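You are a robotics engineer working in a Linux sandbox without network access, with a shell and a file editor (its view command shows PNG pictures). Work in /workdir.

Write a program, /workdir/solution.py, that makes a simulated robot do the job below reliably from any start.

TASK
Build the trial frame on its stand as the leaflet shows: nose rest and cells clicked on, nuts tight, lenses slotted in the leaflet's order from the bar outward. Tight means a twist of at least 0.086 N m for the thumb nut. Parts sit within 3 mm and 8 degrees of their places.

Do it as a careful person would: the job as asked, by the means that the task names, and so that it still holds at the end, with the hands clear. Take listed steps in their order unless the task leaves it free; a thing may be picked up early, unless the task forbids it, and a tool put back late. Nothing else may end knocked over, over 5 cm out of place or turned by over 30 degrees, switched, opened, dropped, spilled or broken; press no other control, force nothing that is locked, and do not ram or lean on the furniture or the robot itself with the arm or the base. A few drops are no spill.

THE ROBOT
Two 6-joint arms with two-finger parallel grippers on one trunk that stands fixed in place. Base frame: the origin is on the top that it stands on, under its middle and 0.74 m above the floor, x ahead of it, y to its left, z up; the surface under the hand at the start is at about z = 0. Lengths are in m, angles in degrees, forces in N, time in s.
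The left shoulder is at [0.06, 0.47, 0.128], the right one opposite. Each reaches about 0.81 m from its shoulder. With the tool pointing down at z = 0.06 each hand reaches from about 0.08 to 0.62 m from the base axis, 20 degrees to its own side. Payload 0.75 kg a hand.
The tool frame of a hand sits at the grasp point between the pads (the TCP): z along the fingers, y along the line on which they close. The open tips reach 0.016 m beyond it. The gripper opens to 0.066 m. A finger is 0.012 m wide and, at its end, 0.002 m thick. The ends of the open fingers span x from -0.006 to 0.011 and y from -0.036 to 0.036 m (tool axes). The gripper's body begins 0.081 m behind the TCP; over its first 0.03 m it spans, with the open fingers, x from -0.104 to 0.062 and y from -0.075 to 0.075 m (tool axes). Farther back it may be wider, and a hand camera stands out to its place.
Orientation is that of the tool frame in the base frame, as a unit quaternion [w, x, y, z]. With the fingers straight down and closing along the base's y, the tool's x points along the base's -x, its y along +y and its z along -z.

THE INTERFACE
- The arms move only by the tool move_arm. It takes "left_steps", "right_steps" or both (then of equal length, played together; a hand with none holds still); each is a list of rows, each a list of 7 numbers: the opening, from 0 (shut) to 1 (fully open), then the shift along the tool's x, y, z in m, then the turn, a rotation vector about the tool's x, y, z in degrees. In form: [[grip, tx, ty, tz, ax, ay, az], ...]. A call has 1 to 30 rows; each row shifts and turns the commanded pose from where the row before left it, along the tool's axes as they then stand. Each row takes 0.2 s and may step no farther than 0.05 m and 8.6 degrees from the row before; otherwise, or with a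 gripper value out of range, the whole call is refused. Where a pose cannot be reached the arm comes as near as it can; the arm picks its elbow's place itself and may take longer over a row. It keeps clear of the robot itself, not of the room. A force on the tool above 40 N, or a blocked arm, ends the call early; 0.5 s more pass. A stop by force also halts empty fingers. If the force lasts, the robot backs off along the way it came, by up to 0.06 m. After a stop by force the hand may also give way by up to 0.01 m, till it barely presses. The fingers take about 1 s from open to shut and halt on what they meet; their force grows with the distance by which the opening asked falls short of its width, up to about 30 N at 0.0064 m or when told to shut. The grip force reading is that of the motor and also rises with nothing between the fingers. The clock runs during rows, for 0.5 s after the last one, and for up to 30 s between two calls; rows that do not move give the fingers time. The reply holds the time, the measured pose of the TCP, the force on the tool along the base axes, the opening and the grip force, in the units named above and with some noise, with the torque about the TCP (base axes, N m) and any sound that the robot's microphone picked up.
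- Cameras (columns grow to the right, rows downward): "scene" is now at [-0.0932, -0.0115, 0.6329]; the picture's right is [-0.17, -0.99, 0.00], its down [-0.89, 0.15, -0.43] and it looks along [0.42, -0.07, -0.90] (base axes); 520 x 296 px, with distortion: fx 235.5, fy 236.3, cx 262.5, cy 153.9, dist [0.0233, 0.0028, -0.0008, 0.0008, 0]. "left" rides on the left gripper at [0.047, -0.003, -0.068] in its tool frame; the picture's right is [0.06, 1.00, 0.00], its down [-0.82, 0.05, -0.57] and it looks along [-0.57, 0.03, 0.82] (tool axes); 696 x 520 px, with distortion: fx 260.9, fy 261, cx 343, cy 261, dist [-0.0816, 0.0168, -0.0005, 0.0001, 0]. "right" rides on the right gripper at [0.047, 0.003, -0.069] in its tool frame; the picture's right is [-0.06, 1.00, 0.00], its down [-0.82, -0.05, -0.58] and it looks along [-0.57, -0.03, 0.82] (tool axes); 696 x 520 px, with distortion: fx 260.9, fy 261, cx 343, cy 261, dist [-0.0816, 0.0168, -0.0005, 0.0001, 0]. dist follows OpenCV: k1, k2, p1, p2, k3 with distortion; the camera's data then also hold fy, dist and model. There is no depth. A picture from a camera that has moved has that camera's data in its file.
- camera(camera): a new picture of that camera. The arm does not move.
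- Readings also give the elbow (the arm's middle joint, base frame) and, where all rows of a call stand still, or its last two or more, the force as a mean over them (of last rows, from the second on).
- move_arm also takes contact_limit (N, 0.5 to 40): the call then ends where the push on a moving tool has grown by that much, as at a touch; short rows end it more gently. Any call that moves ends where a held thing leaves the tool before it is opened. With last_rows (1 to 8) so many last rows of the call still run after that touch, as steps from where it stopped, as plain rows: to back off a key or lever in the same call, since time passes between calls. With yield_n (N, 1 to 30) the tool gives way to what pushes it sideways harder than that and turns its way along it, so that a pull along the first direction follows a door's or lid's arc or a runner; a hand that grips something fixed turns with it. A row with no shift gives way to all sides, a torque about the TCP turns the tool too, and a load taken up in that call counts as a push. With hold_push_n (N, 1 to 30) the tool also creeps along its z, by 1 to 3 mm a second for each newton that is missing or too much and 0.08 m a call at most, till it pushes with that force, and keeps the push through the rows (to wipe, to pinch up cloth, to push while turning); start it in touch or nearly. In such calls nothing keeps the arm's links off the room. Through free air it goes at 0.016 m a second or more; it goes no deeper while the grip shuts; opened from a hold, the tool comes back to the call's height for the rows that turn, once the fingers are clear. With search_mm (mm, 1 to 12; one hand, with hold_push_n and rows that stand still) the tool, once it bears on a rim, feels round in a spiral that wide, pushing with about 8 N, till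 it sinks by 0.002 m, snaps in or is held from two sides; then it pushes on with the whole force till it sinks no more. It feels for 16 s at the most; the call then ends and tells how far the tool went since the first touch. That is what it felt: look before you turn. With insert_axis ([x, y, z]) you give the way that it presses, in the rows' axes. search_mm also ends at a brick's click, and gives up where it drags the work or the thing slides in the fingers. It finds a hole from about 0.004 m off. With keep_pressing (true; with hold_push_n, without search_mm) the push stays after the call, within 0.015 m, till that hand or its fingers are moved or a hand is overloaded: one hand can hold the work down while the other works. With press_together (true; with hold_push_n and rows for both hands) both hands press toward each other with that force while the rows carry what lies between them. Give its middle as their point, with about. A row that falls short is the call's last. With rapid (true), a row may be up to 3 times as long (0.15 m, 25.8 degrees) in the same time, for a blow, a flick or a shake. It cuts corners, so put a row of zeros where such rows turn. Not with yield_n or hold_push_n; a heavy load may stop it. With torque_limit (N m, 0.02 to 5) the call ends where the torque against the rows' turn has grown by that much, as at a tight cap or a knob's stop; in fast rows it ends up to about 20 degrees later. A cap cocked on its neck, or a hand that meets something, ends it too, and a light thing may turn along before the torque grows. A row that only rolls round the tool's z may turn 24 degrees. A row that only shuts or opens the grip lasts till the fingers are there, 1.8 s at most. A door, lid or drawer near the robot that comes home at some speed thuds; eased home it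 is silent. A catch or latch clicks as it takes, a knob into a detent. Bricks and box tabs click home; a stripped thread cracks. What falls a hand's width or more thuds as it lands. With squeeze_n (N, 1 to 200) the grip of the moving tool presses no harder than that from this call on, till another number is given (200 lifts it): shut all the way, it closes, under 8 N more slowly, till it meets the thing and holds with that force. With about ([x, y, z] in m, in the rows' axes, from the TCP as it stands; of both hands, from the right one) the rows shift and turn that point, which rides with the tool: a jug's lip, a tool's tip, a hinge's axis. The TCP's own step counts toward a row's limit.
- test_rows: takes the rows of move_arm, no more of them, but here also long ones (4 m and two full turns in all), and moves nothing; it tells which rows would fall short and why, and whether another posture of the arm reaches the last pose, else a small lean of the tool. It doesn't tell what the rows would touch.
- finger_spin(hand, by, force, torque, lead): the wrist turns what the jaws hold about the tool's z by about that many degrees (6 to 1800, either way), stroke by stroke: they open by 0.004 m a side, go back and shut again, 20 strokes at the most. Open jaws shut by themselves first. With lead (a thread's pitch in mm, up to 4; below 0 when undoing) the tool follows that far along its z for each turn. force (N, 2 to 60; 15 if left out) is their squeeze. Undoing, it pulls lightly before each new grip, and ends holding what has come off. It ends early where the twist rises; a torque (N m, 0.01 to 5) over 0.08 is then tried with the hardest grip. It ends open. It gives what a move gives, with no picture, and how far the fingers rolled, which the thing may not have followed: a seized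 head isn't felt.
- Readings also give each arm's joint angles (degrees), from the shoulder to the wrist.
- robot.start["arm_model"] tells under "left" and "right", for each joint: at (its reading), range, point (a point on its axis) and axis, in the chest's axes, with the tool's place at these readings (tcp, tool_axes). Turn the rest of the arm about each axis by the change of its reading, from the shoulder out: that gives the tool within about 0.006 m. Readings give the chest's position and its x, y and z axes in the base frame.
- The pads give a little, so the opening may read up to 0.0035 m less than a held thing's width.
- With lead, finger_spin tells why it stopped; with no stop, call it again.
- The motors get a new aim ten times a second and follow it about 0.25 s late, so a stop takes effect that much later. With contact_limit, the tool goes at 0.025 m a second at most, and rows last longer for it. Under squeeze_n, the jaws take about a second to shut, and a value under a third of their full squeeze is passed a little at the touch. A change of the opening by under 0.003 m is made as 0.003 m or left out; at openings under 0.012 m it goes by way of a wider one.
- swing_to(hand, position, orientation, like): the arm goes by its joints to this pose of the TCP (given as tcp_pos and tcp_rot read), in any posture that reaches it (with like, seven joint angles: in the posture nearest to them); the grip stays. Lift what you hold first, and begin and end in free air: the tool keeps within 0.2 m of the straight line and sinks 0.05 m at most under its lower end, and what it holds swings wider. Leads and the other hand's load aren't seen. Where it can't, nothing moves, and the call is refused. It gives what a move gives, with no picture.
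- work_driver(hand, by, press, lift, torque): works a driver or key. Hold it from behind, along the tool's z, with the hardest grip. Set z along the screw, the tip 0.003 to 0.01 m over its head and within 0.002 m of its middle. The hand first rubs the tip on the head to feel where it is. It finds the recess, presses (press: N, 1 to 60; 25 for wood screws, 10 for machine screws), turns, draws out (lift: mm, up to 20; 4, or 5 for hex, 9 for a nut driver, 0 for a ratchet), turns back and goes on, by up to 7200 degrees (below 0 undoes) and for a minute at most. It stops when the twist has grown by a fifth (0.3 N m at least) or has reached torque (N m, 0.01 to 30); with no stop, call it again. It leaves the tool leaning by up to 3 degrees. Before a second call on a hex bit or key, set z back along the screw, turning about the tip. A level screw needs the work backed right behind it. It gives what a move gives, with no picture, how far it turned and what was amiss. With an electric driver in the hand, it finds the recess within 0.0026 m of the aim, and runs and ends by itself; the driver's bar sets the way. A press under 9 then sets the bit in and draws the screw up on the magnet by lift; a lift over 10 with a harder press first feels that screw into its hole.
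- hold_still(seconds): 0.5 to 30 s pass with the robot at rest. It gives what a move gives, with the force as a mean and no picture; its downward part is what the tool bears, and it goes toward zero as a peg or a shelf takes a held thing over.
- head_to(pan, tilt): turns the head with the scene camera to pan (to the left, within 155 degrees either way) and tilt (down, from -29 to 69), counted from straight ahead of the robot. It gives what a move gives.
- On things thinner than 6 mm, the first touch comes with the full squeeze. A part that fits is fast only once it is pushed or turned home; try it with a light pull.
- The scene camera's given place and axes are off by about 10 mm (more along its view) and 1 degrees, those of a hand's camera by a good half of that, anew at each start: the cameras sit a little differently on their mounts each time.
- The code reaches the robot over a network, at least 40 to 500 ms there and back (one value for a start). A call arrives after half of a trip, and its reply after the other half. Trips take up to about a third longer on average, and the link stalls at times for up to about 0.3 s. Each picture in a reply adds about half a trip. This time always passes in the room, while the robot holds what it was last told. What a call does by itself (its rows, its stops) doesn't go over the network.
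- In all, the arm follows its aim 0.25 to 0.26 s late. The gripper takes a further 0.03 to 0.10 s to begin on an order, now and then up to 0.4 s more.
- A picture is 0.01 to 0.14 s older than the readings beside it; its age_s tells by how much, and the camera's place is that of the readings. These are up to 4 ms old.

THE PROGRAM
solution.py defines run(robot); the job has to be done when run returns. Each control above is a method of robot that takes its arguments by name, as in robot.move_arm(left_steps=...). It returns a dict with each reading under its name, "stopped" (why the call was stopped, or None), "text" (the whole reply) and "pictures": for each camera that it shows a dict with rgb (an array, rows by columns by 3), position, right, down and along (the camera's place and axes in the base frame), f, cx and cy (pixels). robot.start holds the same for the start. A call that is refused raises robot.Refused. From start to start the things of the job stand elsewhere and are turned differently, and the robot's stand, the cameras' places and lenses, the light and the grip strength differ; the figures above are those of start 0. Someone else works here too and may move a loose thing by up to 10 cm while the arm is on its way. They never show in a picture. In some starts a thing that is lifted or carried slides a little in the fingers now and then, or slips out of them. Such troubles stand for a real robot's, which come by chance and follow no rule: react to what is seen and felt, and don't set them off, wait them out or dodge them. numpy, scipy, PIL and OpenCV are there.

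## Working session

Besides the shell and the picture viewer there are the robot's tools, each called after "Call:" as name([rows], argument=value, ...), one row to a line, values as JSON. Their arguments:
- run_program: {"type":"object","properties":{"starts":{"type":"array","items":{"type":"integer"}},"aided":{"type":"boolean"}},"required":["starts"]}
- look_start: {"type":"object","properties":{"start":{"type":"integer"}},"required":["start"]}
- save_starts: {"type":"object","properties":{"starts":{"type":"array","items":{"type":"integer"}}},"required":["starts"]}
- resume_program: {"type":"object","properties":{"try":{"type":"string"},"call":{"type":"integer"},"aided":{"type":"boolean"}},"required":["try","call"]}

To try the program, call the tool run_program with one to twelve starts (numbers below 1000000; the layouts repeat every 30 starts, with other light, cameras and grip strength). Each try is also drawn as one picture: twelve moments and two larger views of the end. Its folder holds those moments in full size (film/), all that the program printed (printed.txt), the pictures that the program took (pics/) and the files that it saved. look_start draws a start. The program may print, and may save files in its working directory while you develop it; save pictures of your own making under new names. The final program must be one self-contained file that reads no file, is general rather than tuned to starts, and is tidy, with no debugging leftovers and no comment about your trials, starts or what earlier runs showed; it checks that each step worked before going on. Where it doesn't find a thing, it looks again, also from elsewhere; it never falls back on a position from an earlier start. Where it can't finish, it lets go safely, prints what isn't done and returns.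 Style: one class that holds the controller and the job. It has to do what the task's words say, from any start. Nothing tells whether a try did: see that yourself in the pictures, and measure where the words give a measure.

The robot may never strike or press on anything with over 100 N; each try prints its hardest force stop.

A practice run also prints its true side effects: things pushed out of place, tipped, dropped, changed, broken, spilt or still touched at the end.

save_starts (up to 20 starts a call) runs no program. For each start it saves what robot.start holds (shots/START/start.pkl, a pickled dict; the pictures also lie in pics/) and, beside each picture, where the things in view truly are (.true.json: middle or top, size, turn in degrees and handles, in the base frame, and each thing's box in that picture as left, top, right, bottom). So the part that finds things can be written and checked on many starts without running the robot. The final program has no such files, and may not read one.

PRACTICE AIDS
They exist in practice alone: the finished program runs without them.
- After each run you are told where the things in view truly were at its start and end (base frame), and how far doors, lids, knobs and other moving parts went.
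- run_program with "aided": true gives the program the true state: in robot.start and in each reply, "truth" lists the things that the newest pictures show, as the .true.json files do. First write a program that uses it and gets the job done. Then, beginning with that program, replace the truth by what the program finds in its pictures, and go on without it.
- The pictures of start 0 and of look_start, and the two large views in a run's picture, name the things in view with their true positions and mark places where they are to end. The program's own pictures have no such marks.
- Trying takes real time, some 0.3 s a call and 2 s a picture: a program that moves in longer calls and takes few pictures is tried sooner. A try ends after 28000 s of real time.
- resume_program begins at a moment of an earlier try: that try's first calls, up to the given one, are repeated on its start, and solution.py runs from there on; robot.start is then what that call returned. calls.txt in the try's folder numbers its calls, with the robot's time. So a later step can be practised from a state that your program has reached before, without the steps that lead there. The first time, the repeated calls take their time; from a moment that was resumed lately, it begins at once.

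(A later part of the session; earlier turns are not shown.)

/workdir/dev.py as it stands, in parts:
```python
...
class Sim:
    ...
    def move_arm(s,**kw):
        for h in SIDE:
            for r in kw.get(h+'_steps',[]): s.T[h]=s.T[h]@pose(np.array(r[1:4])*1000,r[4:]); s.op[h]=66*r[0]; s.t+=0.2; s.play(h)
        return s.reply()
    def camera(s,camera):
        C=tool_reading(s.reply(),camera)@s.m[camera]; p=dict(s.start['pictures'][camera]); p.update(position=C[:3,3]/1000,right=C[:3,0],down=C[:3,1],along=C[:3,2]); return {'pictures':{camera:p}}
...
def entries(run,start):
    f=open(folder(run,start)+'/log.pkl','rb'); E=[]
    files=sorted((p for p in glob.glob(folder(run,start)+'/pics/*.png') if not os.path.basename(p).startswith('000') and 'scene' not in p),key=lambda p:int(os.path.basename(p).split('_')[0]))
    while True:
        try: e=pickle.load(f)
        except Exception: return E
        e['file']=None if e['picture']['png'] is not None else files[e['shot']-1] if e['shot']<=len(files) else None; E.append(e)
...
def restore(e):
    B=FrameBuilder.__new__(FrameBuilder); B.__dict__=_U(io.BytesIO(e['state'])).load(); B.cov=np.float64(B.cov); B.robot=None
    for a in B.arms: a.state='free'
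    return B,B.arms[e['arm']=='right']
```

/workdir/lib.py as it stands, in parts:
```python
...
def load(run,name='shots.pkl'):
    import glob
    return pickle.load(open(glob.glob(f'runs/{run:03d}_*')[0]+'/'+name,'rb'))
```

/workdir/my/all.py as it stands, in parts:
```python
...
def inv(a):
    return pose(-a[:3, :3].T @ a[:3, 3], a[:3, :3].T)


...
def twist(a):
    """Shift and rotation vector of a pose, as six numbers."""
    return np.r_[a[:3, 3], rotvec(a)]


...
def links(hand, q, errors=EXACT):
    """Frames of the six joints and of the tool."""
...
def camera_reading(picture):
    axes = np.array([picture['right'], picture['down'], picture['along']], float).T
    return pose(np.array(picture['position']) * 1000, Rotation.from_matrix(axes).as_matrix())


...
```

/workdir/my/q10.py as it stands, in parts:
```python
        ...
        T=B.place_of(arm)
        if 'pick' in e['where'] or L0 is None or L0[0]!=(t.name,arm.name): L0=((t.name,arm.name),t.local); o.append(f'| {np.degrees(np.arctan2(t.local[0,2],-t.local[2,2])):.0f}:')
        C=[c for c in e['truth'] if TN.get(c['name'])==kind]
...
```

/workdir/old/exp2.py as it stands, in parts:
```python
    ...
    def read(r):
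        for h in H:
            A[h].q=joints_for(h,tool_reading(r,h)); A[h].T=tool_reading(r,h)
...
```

```bash
cd /workdir && cat > my/q12.py <<'EOF'
exec(open('dev.py').read()); np.set_printoptions(precision=1,suppress=True,linewidth=200)
run,s,h=int(sys.argv[1]),int(sys.argv[2]),sys.argv[3]; last=None
for e in entries(run,s):
    if e['arm']!=h: continue
    B,arm=restore(e)
    if last is None or np.abs(arm.q-last).max()>12:
        print(e['shot'],arm.q.round().astype(int),twist(inv(arm.mount)@inv(links(arm.name,arm.q)[-1])@camera_reading(e['picture'])),e['where'][-2:]); last=arm.q
EOF
python my/q12.py 22 36 right | head -40; grep -n "class Sim" -A32 dev.py | cut -c1-200 | head -50
```

```text
0 [ 37  -5  84   0 102  37] [ 0.1  0.  -0.   0.  -0.  -0. ] ['get_bearings', 'calibrate']
1 [ 52  -1  72  -3 107  51] [ 0.2 -0.  -0.5  0.  -0.1 -0.1] ['survey', 'look_at']
7 [ 47 -18 120 -18  73  75] [ 0.1 -0.9 -0.8 -0.1 -0.1 -0. ] ['look_around', 'look_at']
8 [ 38   3  97  -9  91 152] [-1.2 -0.8 -1.2 -0.  -0.1 -0.1] ['look_around', 'look_at']
9 [ 19 -25 125   8  66 -50] [-0.8  0.6  0.2  0.   0.  -0.2] ['look_around', 'look_at']
10 [ 23  -2 113  -3  66 124] [-1.4 -0.7 -0.6  0.  -0.2 -0.1] ['pick', 'see']
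13 [ 67  22  80  -1  75 -95] [-1.6 -0.1  0.4 -0.  -0.1  0. ] ['see_seat', 'see']
65 [ 59  -7 101  21  53 133] [-0.8 -0.4 -0.2  0.1 -0.2  0. ] ['hand_over', 'see']
69 [67 20 78 -4 81 85] [-0.4 -0.6 -0.   0.1 -0.1 -0.1] ['see_seat', 'see']
97 [ 57 -12 107  28  47  39] [-0.7 -0.4  0.   0.1 -0.  -0. ] ['hand_over', 'see']
100 [ 63   0 106  30  34  39] [-1.  -0.2  0.1  0.1 -0.1 -0. ] ['hand_over', 'see']
101 [ 71  23  68  -3  86 -89] [-1.9 -0.1  0.3 -0.  -0.  -0. ] ['see_seat', 'see']
111 [ 72  25  80  -5  74 -90] [-1.9  0.4 -0.2  0.  -0.1 -0.1] ['approach', 'see']
113 [ 72  25  65  -4  89 -91] [-1.9  0.  -0.3  0.  -0.1 -0. ] ['see_seat', 'see']
115 [ 72  26  80  -5  74 -90] [-2.   0.3 -0.3 -0.  -0.1 -0. ] ['approach', 'see']
117 [ 72  25  65  -5  90 -90] [-2.   0.4 -0.1  0.  -0.1 -0.1] ['see_seat', 'see']
118 [ 72  26  76  -5  77 -90] [-2.   0.3 -0.3 -0.  -0.1 -0.1] ['approach', 'see']
129 [ 73  25  65  -5  90 -90] [-1.8 -0.1  0.  -0.  -0.1 -0. ] ['see_seat', 'see']
130 [ 73  25  77  -7  77 -89] [-1.8  0.2  0.1 -0.  -0.1 -0. ] ['approach', 'see']
133 [ 73  25  65  -6  90 -90] [-1.7  0.2  0.2  0.  -0.  -0.1] ['see_seat', 'see']
135 [ 73  25  80  -7  75 -89] [-1.9 -0.1 -0.3 -0.  -0.1 -0.1] ['approach', 'see']
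137 [ 73  25  65  -7  89 -90] [-1.9  0.5  0.1 -0.  -0.1 -0.1] ['see_seat', 'see']
139 [ 73  26  79  -7  76 -89] [-2.1  0.3 -0.   0.  -0.1 -0.1] ['approach', 'see']
141 [ 73  25  66  -7  89 -90] [-1.8  0.3 -0.3 -0.   0.  -0.1] ['see_seat', 'see']
143 [ 74  25  81  -8  74 -89] [-1.8  0.  -0.4 -0.1 -0.1 -0. ] ['approach', 'see']
154 [ 48   4  96  12  74 -80] [-1.7  0.5 -0.2 -0.  -0.1 -0. ] ['look_around', 'look_at']
155 [  54   22   70    3   99 -160] [-1.9 -0.5 -0.9  0.   0.  -0.2] ['look_around', 'look_at']
156 [ 63  -4 105 -12  64  30] [-0.2 -0.  -0.3  0.1 -0.1 -0. ] ['look_around', 'look_at']
158 [ 67  16  85 -15  85 122] [-0.6 -0.6 -1.3  0.  -0.1 -0.1] ['look_around', 'look_at']
159 [ 47   5 100  12  68 -82] [-1.7  0.5  0.1  0.1 -0.1 -0.1] ['look_around', 'look_at']
161 [ 76  -1  97 -14  72  43] [-0.2  0.1 -0.3  0.  -0.1  0. ] ['look_around', 'look_at']
162 [ 77  30  53 -14 106 128] [-0.6 -0.7 -1.2  0.1 -0.1 -0.1] ['look_around', 'look_at']
163 [ 46  17  78 -13  93 131] [-1.2 -0.7 -1.4  0.1 -0.1 -0. ] ['look_around', 'look_at']
164 [ 46  -6 108 -15  65  44] [ 0.1 -0.3 -0.4  0.  -0.1 -0.1] ['look_around', 'look_at']
165 [ 25  -2 102  11  70 -74] [-1.2  0.3  0.2 -0.  -0.1 -0.1] ['look_around', 'look_at']
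166 [39 20 82 -6 61  4] [-0.2  0.3  0.2  0.  -0.1  0. ] ['look_around', 'look_at']
167 [ 53  46  42 -28  99 104] [-0.4 -1.2 -1.2  0.  -0.1 -0.1] ['look_around', 'look_at']
168 [  45   32   63  -12   81 -109] [-1.8  0.5 -0.2 -0.  -0.1 -0.1] ['look_around', 'look_at']
169 [42 24 75 -6 64  7] [-0.3  0.2 -0.2  0.  -0.1 -0. ] ['look_around', 'look_at']
170 [ 48  47  35 -18 100 100] [-0.4 -0.7 -1.   0.  -0.2 -0.1] ['look_around', 'look_at']
39:class Sim:
40-    "kinematic stand-in for the robot: rows are followed exactly"
41-    class Refused(Exception): pass
42-    def __init__(s,n):
43-        s.start=fake(n).start; s.T={h:tool_reading(s.start,h) for h in SIDE}; s.op={h:66. for h in SIDE}; s.t=0; s.q={h:joints_for(h,s.T[h]) for h in SIDE}
44-        s.m={h:inv(s.T[h])@camera_reading(s.start['pictures'][h]) for h in SIDE}
45-    def reply(s):
46-        r={'stopped':None,'time':s.t,'text':''}
47-        for h,T in s.T.items():
48-            q=s.q[h]; T=links(h,q)[-1]; x,y,z,w=Rotation.from_matrix(T[:3,:3]).as_quat()
49-            r.update({h+'_tcp_pos':T[:3,3]/1000,h+'_tcp_rot':[w,x,y,z],h+'_joint angles':np.insert(q,2,0),h+'_opening':s.op[h]/1000,h+'_ft_force':[0,0,0],h+'_torque':[0,0,0],h+'_grip_force':0})
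50-        return r
51-    def play(s,h):
52-        a=joints_for(h,s.T[h]); s.q[h]=np.clip(s.q[h],a-drag(a,1),a-drag(a,-1))
53-    def swing_to(s,hand,position,orientation,like):
54-        s.T[hand]=tool_reading({hand+'_tcp_pos':position,hand+'_tcp_rot':orientation},hand); s.play(hand); return s.reply()
55-    def move_arm(s,**kw):
56-        for h in SIDE:
57-            for r in kw.get(h+'_steps',[]): s.T[h]=s.T[h]@pose(np.array(r[1:4])*1000,r[4:]); s.op[h]=66*r[0]; s.t+=0.2; s.play(h)
58-        return s.reply()
59-    def camera(s,camera):
60-        C=tool_reading(s.reply(),camera)@s.m[camera]; p=dict(s.start['pictures'][camera]); p.update(position=C[:3,3]/1000,right=C[:3,0],down=C[:3,1],along=C[:3,2]); return {'pictures':{camera:p}}
61-import io,os,json
62-class _U(pickle.Unpickler):
63-    def persistent_load(s,k): return SHAPES.get(k)
64-    def find_class(s,m,n): return Node if n in('Node','SimpleNamespace') else super().find_class(m,n)
65-def folder(run,start): return f'/workdir/runs/{run:03d}_start{start}'
66-def entries(run,start):
67-    f=open(folder(run,start)+'/log.pkl','rb'); E=[]
68-    files=sorted((p for p in glob.glob(folder(run,start)+'/pics/*.png') if not os.path.basename(p).startswith('000') and 'scene' not in p),key=lambda p:int(os.path.basename(p).split('_')[0]))
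69-    while True:
70-        try: e=pickle.load(f)
71-        except Exception: return E
```

```bash
cd /workdir && cat > my/q13.py <<'EOF'
exec(open('dev.py').read()); import re; np.set_printoptions(precision=2,suppress=True,linewidth=200)
for d in sorted(glob.glob('runs/022_start*'))[:8]:
    run,s=map(int,re.findall(r'\d+',d)); D={'left':[],'right':[]}
    for e in entries(run,s):
        B,arm=restore(e); F=links(arm.name,arm.q); D[arm.name].append((F,(camera_reading(e['picture'])[:3,3]-F[-1][:3,3]),arm.q))
    for h,L in D.items():
        y=np.concatenate([l[1] for l in L]); o=[]
        for name,f in (('none',lambda F:np.zeros((3,0))),('world',lambda F:np.eye(3)),('wrist',lambda F:F[4][:3,:3]),('waist',lambda F:F[0][:3,:3])):
            A=np.vstack([np.c_[l[0][-1][:3,:3],f(l[0])] for l in L]); x=np.linalg.lstsq(A,y,rcond=1e-3)[0]; o.append(f'{name} {np.std(y-A@x):.2f} {x[3:] if name!="none" else ""}')
        print(s,h[0],len(L),' '.join(o))
EOF
python my/q13.py; python - <<'EOF'
import pickle
d=pickle.load(open('/workdir/shots/6/start.pkl','rb')); print({k:v for k,v in d.items() if k not in('pictures','text','arm_model')})
EOF
```

```text
31 l 75 none 0.19  world 0.19 [0.02 0.01 0.12] wrist 0.19 [ -0.01   0.02 -34.24] waist 0.19 [0.01 0.03 0.11]
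31 r 64 none 0.41  world 0.19 [ 0.67  0.05 -0.6 ] wrist 0.23 [ -0.39  -0.56 -33.91] waist 0.20 [ 0.37 -0.54 -0.56]
32 l 105 none 0.23  world 0.23 [0.02 0.05 0.08] wrist 0.23 [  0.02   0.05 -34.24] waist 0.23 [-0.02  0.05  0.07]
32 r 93 none 0.42  world 0.26 [-0.07  0.67 -0.54] wrist 0.27 [ -0.5    0.42 -33.89] waist 0.26 [ 0.51  0.43 -0.52]
33 l 98 none 0.27  world 0.26 [-0.07 -0.05  0.06] wrist 0.26 [ -0.01  -0.09 -33.55] waist 0.26 [ 0.   -0.09  0.08]
33 r 50 none 0.33  world 0.26 [-0.45 -0.48 -0.66] wrist 0.36 [  0.56  -0.06 -34.  ] waist 0.27 [-0.65  0.07 -0.68]
34 l 124 none 0.18  world 0.18 [-0.04  0.03  0.09] wrist 0.18 [  0.04  -0.02 -34.28] waist 0.18 [-0.04 -0.02  0.08]
34 r 88 none 0.46  world 0.20 [-0.77  0.19 -0.71] wrist 0.31 [  0.19   0.73 -33.89] waist 0.24 [-0.13  0.74 -0.73]
36 l 35 none 0.21  world 0.21 [ 0.02 -0.    0.05] wrist 0.21 [ -0.02   0.04 -34.27] waist 0.21 [0.02 0.01 0.05]
36 r 150 none 0.46  world 0.19 [ 0.08  0.96 -0.95] wrist 0.25 [ -0.74   0.44 -33.76] waist 0.22 [ 0.84  0.4  -0.93]
39 l 137 none 0.31  world 0.31 [-0.01  0.03  0.12] wrist 0.31 [  0.03  -0.   -34.26] waist 0.31 [-0.03  0.    0.13]
39 r 140 none 0.44  world 0.30 [ 0.13  0.79 -0.71] wrist 0.35 [ -0.62   0.2  -33.79] waist 0.31 [ 0.73  0.23 -0.61]
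47 l 96 none 0.23  world 0.23 [-0.04  0.02  0.21] wrist 0.23 [  0.02  -0.02 -34.26] waist 0.23 [-0.04 -0.02  0.21]
47 r 89 none 0.33  world 0.20 [-0.69  0.33 -0.66] wrist 0.23 [  0.17   0.55 -32.37] waist 0.21 [-0.03  0.68 -0.54]
49 l 34 none 0.30  world 0.30 [-0.07 -0.1   0.07] wrist 0.30 [ -0.03  -0.12 -34.25] waist 0.30 [ 0.02 -0.12  0.1 ]
49 r 43 none 0.43  world 0.26 [-0.36 -0.88 -0.73] wrist 0.31 [  0.86  -0.39 -33.83] waist 0.27 [-0.93 -0.31 -0.54]
{'stopped': None, 'time': 0.0, 'left_tcp_pos': [0.2902, 0.0101, 0.217], 'left_tcp_rot': [-0.003, 0.001, 1.0, 0.007], 'left_ft_force': [0.1, 0.4, 0.3], 'left_torque': [-0.02, -0.01, -0.02], 'left_opening': 0.066, 'left_grip_force': 0.1, 'left_joint angles': [63.4, 37.7, 0.0, 35.3, 0.0, 107.9, 63.3], 'left_elbow': [0.1628, 0.2641, 0.3289], 'right_tcp_pos': [0.3116, -0.2793, 0.3142], 'right_tcp_rot': [-0.003, -0.001, 1.0, -0.003], 'right_ft_force': [-0.4, -0.8, -0.1], 'right_torque': [-0.03, 0.04, 0.02], 'right_opening': 0.066, 'right_grip_force': 0.0, 'right_joint angles': [37.2, -5.9, 0.0, 80.1, 0.0, 106.2, 37.0], 'right_elbow': [0.083, -0.4529, 0.4329], 'chest position': [0.0001, -0.0001, 0.1281], 'chest axes': [[1.0, 0.0, 0.0], [0.0, 1.0, 0.0], [0.0, 0.0, 1.0]], 'head pan, tilt': [4.3, 55.8]}
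```

```bash
cd /workdir && cat > solution.py <<'EOF'
def run(robot):
    r=robot.camera(camera='right'); print(sorted(r)); print(r['text'][:300])
    r=robot.move_arm(right_steps=[[1,0,0,0,0,0,0]]); print(list(r['pictures']))
EOF
K=bar,cell,arm python tr.py 22 36 147 160 | cut -c1-150; PART=4 H=110 Z=2 python my/z.py 22:36:148 22:36:149 22:36:152 22:36:153r 22:36:153 22:36:154r
```

```text
#150 c909 [insert] armL(-72,35,98 y1 t6)
#151 c915 [insert] armL(-72,35,86 y2 t6)
#152 c922 [insert] armL(-72,35,94 y1 t7)
#153 c932 [check_fit] bar(-1,-30,76 y0 t2) armL(-80,36,73 y-6 t39) cellL(-32,-42,48 y0 t2)
22:36:148 local [-30.8   0.7  -0.5] up [ 0.49 -0.03 -0.87]
22:36:149 local [-34.    1.2   1.6] up [ 0.59 -0.04 -0.81]
22:36:152 local [-33.6   1.3   1.2] up [ 0.59 -0.04 -0.81]
```

Call:
run_program(starts=[36], aided=true)

```text
start 36: the program ran to its end; ended at 1 s after 2 calls; force stops 0; side effects: none; picture: runs/023_start36/film.png
truly, at the start (base frame, m): trial frame stand middle [0.241, -0.077, 0.041], turned 155.0 degrees; bridge bar middle [0.379, -0.347, 0.032], turned -107.0 degrees; side arm middle [0.313, 0.24, 0.033], turned 80.0 degrees; side arm middle [0.327, 0.197, 0.033], turned -94.0 degrees; minus sphere lens middle [0.313, -0.325, 0.038], turned -107.0 degrees; plus sphere lens middle [0.273, -0.248, 0.038], turned -107.0 degrees; minus cylinder lens middle [0.238, -0.367, 0.038], turned -107.0 degrees; plus cylinder lens middle [0.331, -0.266, 0.038], turned -107.0 degrees; filter lens middle [0.255, -0.308, 0.038], turned -107.0 degrees; prism lens middle [0.295, -0.384, 0.038], turned -107.0 degrees; nose rest middle [0.396, 0.029, 0.012], turned -73.0 degrees; lens cell middle [0.405, 0.14, 0.028], turned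 6.0 degrees; thumb nut middle [0.344, 0.158, 0.014], turned -77.0 degrees; lens cell middle [0.323, 0.1, 0.042], turned -94.0 degrees; thumb nut middle [0.4, 0.079, 0.014], turned 32.0 degrees; frame parts board middle [0.326, 0.155, 0.035], turned -94.0 degrees
truly, at the end (base frame, m): trial frame stand middle [0.241, -0.077, 0.041], turned 155.0 degrees; bridge bar middle [0.379, -0.347, 0.032], turned -107.0 degrees; side arm middle [0.313, 0.24, 0.033], turned 80.0 degrees; side arm middle [0.327, 0.197, 0.033], turned -94.0 degrees; minus sphere lens middle [0.313, -0.325, 0.038], turned -107.0 degrees; plus sphere lens middle [0.273, -0.248, 0.038], turned -107.0 degrees; minus cylinder lens middle [0.238, -0.367, 0.038], turned -107.0 degrees; plus cylinder lens middle [0.331, -0.266, 0.038], turned -107.0 degrees; filter lens middle [0.255, -0.308, 0.038], turned -107.0 degrees; prism lens middle [0.295, -0.384, 0.038], turned -107.0 degrees; nose rest middle [0.396, 0.029, 0.012], turned -73.0 degrees; lens cell middle [0.405, 0.14, 0.028], turned 6.0 degrees; thumb nut middle [0.344, 0.158, 0.014], turned -77.0 degrees; lens cell middle [0.323, 0.1, 0.042], turned -94.0 degrees; thumb nut middle [0.4, 0.079, 0.014], turned 32.0 degrees; frame parts board middle [0.326, 0.155, 0.035], turned -94.0 degrees
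['pictures', 'stopped', 'taken', 'text', 'truth']
taken
[]
```

View /workdir/my/a.png

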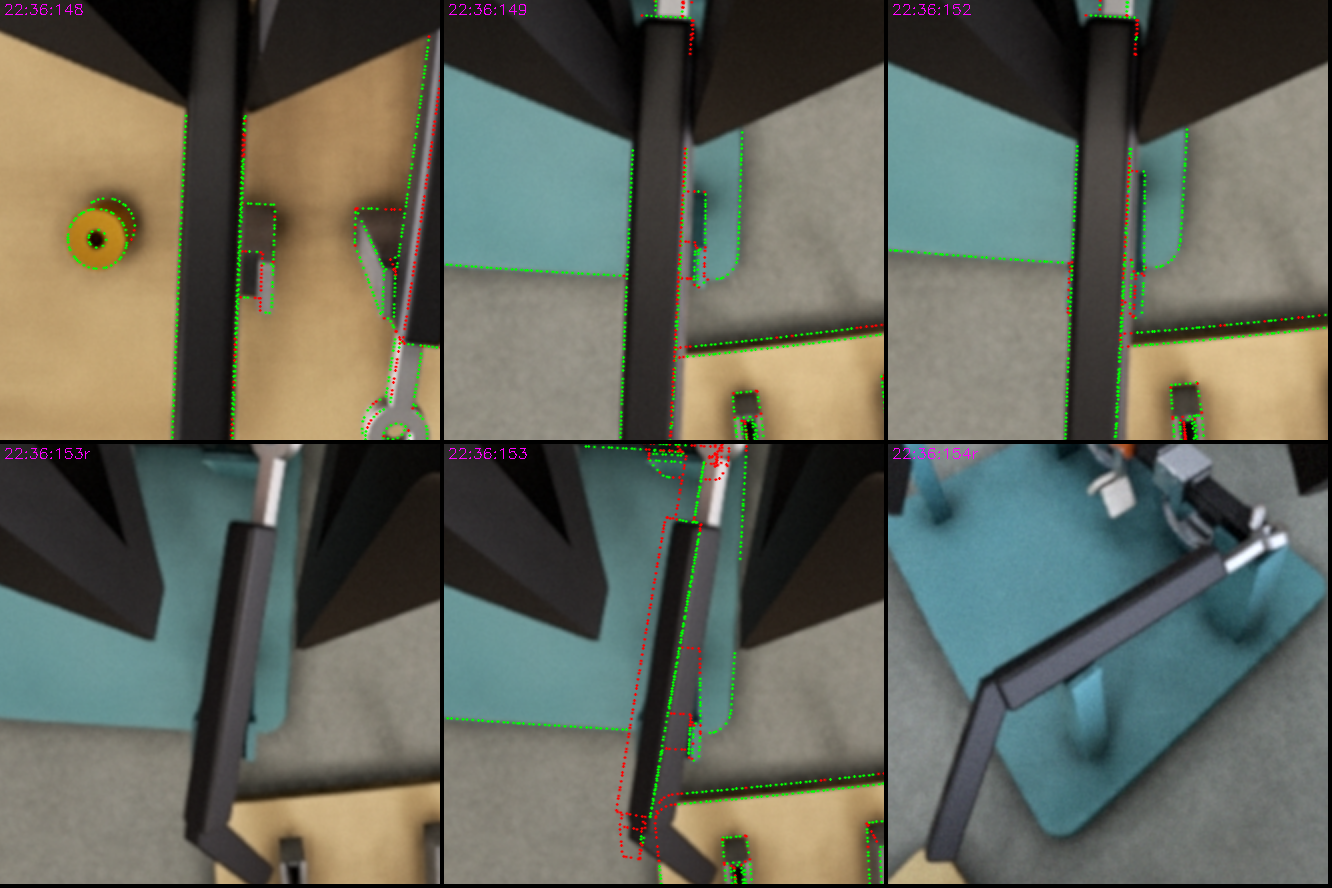

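```bash
cd /workdir && sed -i "s/if 'pick' in e\['where'\] or L0/if 'pick' in e['where'] or 'hand_over' in e['where'] or L0/; s/^        o.append(f\"{c/        if 'insert' in e['where'] and 'approach' in e['where']: o.append(f\"{c/" my/q10.py && python my/q10.py 20,22 "side arm" | cut -c1-200; python my/q10.py 20,22 "cell" | cut -c1-140
```

```text
20 15 | 0: 1/2/0 | -0: 2/1/0
20 17 
20 18 | -0: 4/1/0 4/1/0 2/1/0 2/2/0 | 0: 1/2/0
20 22 | -0: 1/1/0 1/6/0 | 15: 1/1/0
20 23 | -0: 15/14/0 | -0: 3/3/0
20 25 | 0: 1/2/0 | -30: 1/1/1
20 27 | 15: 1/1/0 | 0: 0/1/0
20 28 | 15: 1/1/0 | 0: 1/0/0
20 29 | 15: 1/1/0 | 0: 1/1/0
20 30 | -0: 9/7/0 | 0: 0/1/0
20 42 | -0: 1/1/0 | -21: | -116: | -95: | -101: | -74: | -42: | -55: | -29:
20 56 | 0: 0/1/0 | -0: 1/1/0
22 31 | -0: 0/1/0 0/1/0 | -0: 0/1/0 0/1/0 0/2/0
22 32 | -15: | 0: 0/1/0 0/1/0 1/1/0 | 0: 1/3/0 1/3/0 2/3/0
22 33 | 0: 5/1/0 5/1/0 5/1/1 | 0: 0/3/0 0/4/0
22 34 | 0: 5/4/0 6/4/0 | -0: 6/4/0 6/4/0
22 36 | 30: 6/6/1 6/6/0 7/7/0
22 39 | 15: 1/0/0 1/1/0 0/1/0 | -0: 3/4/1 3/4/0
22 47 | 0: 1/0/0 0/1/0 1/0/0 | -0: 1/0/0 1/0/0 1/0/0
22 49 
22 50 | -0: 1/2/0 1/1/0 1/1/0 | 30: 1/0/0 1/0/0 0/1/0
22 51 | -0: 1/2/0 1/2/0 | 164: | -4: | -30: 2/1/0 1/1/0
22 52 | 0: 1/2/0 1/1/0 1/2/0 | 30: 1/1/0 1/1/0 1/1/0
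22 54 | 0: 0/0/0 0/0/0 | -15: 1/0/0 1/0/0 2/1/1
20 15 | -90: | -89: | 15: 1/3/1 | -135: | -135: | -0: 1/0/0
20 17 
20 18 | -90: | -90: | 30: | 30: 1/1/1 | -120: | -120: | 15: 16/16/16
20 22 | -90: | -90: | 15: 2/2/2 | 120: | 124: | 0: 1/1/1
20 23 | -120: | -120: | 15: 1/1/1 | -120: | -120: | -0: 0/1/0
20 25 | 15: 2/1/1 1/1/1 1/1/0 | -105: | -104: | 0: 1/1/0 | 15: 1/4/1
20 27 | -90: | -92: | -30: 0/0/1 | 75: | 76: | 0: 1/2/1
20 28 | 15: 1/0/0 | -120: | -120: | 0: 1/1/1
20 29 | 15: 0/5/1 1/2/2 | 15: 0/0/0
20 30 | -0: 3/2/2 | -91: | -93: | 15: 1/1/1
20 42 | 0: 0/0/0 | -90: | -90: | 15: 2/2/2
20 56 | 0: 1/0/0 | -135: | -135: | 0: 0/1/0
22 31 | -0: | -0: 0/1/0 0/1/0 | -150: | -150: | -0: 1/1/1 1/0/1 1/1/1
22 32 | 15: 2/2/2 1/0/1 | 0: 1/1/1 0/0/0 0/0/0
22 33 | -90: | -92: | -15: 1/2/1 2/3/2 2/3/1 | -105: | -105: | -15: 3/3/3 1/2/1
22 34 | 90: | 90: | -15: 1/0/1 1/1/2 1/1/2 | 90: | 90: | 0: 1/2/1 1/1/1
22 36 | 15: 1/1/1 1/1/0 | 90: | 90: | -0: 1/1/0 1/3/1 2/3/1 2/2/0 2/2/1 3/3/1 2/2/1 2/2/0 3/3/1 3/3/1 3/3/1 3/3/1 2/3/1 2/3/0 2/3/1 2/3/0 2/
22 39 | -120: | -120: | -0: 1/1/1 1/1/1 1/2/1 | 121: | 120: | 0: 0/1/0 0/0/0 3/3/3
22 47 | -90: | -89: | -15: 1/1/0 2/1/1 1/0/1 | 90: | 89: | 0: 1/1/1 1/1/1
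22 49 | 0:
22 50 | -60: | -61: | 15: 1/1/1 2/2/1 1/2/1 | -105: | -105: | -0: 1/2/2 1/1/1 0/1/0
22 51 | 15: 1/2/1 1/1/1 | 15: 1/2/1 1/1/1 1/1/1
22 52 | -90: | -89: | 15: 0/1/1 0/1/1 0/1/1 | 120: | 121: | 0: 0/3/0 1/4/1 1/4/1
22 54 | 15: 0/1/1 0/1/1 | 0: 0/0/0 1/1/0 0/1/0
```

```bash
cd /workdir && python my/q10.py 20,22 "nose rest" | cut -c1-120; python my/q10.py 20,22 "bar" | cut -c1-80
```

```text
20 15 | 105: | 101: | 0: 2/1/1
20 17 | -90: | -89: | 0: 2/2/2
20 18 | 75: | 75: | 15: 1/2/1
20 22 | 0: 1/1/1
20 23 | 105: | 104: | -0: 1/1/0
20 25 | 105: | 104: | 0: 1/0/0 1/0/0 0/1/0 1/1/1
20 27 | 0: 1/1/0
20 28 | 0: 1/1/1
20 29 | 45: 0/1/0
20 30 | -105: | -105: | -0: 3/3/1
20 42 | -90: | -90: | 0: 0/1/0
20 56 | 90: | 89: | 0: 1/1/0
22 31 | -90: | -89: | -0: 1/1/1 1/1/1
22 32 | -60: 1/2/0 1/1/0 1/1/1
22 33 | -120: | -120: | -30: 1/0/0 1/0/0
22 34 | -75: | -74: | -60: 0/1/1 1/1/0
22 36 | -75: | -78: | -0: 1/1/1 1/0/0 1/0/1
22 39 | 90: | 90: | 0: 1/1/1 2/2/2 2/2/2
22 47 | -90: | -89: | 0: 2/2/2 2/2/2 2/2/1
22 49 | 90: | 90: | 0: 0/1/0 1/1/1 0/0/0
22 50 | -135: | -137: | 0: 1/2/1 1/2/0 1/2/0
22 51 | 75: | 75: | -0: 1/2/1 1/2/1 1/2/1
22 52 | 0: 2/1/1 1/0/0 1/0/0
22 54 | -0: 0/1/0 1/0/0 1/0/0
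20 15 | 0: 1/2/0
20 17 | 0: 0/0/0 1/1/0
20 18 | 15: 1/1/0 1/3/0 1/6/0 1/9/1 2/10/1
20 22 | 0: 1/2/0
20 23 | 0: 1/1/0
20 25 | -0: 1/0/0 | -0: 1/1/0
20 27 | 15: 1/1/0 2/3/0
20 28 | 15: 1/1/0
20 29 | -0: 1/2/0
20 30 | 0: 0/1/0
20 42 | -0: 1/1/0
20 56 | 0: 1/1/0
22 31 | -0: 0/1/0 1/1/0 1/2/0
22 32 | -15: 1/1/0 1/0/1
22 33 | -15: 2/1/0 2/1/0 2/1/0
22 34 | -0: 0/1/0 1/1/0 1/1/0
22 36 | 0: 1/2/0 1/2/0 1/2/0 1/2/0 1/2/0 1/2/0 2/2/0 2/3/0 1/2/0 1/2/0 2/3/0 1/2
22 39 | -0: 1/2/0 0/2/0 0/2/0 1/1/0 1/1/0 1/1/0 | -0: 0/1/0 0/1/0 0/1/0
22 47 | 0: 1/0/0 1/0/0 1/1/0
22 49 | 0: 1/2/0 1/2/0 1/2/0
22 50 | -0: 2/3/0 2/3/0 2/3/0
22 51 | -0: 0/1/0 1/0/0 0/1/0
22 52 | 0: 0/1/0 1/1/0
22 54 | -0: 1/1/0 1/1/0 1/1/0
```

```bash
cd /workdir && ls && wc -l src/*.py
```

```text
build.sh
c.sh
dev.py
ev.sh
ins.py
lg.sh
lib.py
my
nl.sh
old
pics
rp.py
runs
shots
solution.py
src
start0
t1.py
t2.py
t3.py
t4.py
t5.py
t6.py
t7.py
t8.py
t9.py
tr.py
v.py
x_exp.py
x_log.py
x_survey.py
x_trim.py
   233 src/a_geom.py
   104 src/b_models.py
   329 src/c_vision.py
   190 src/d_arms.py
   151 src/e_things.py
   263 src/f_control.py
   167 src/g_look.py
   117 src/h_travel.py
   202 src/i_find.py
   183 src/j_plan.py
   339 src/k_hands.py
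   123 src/l_job.py
  2401 total
```

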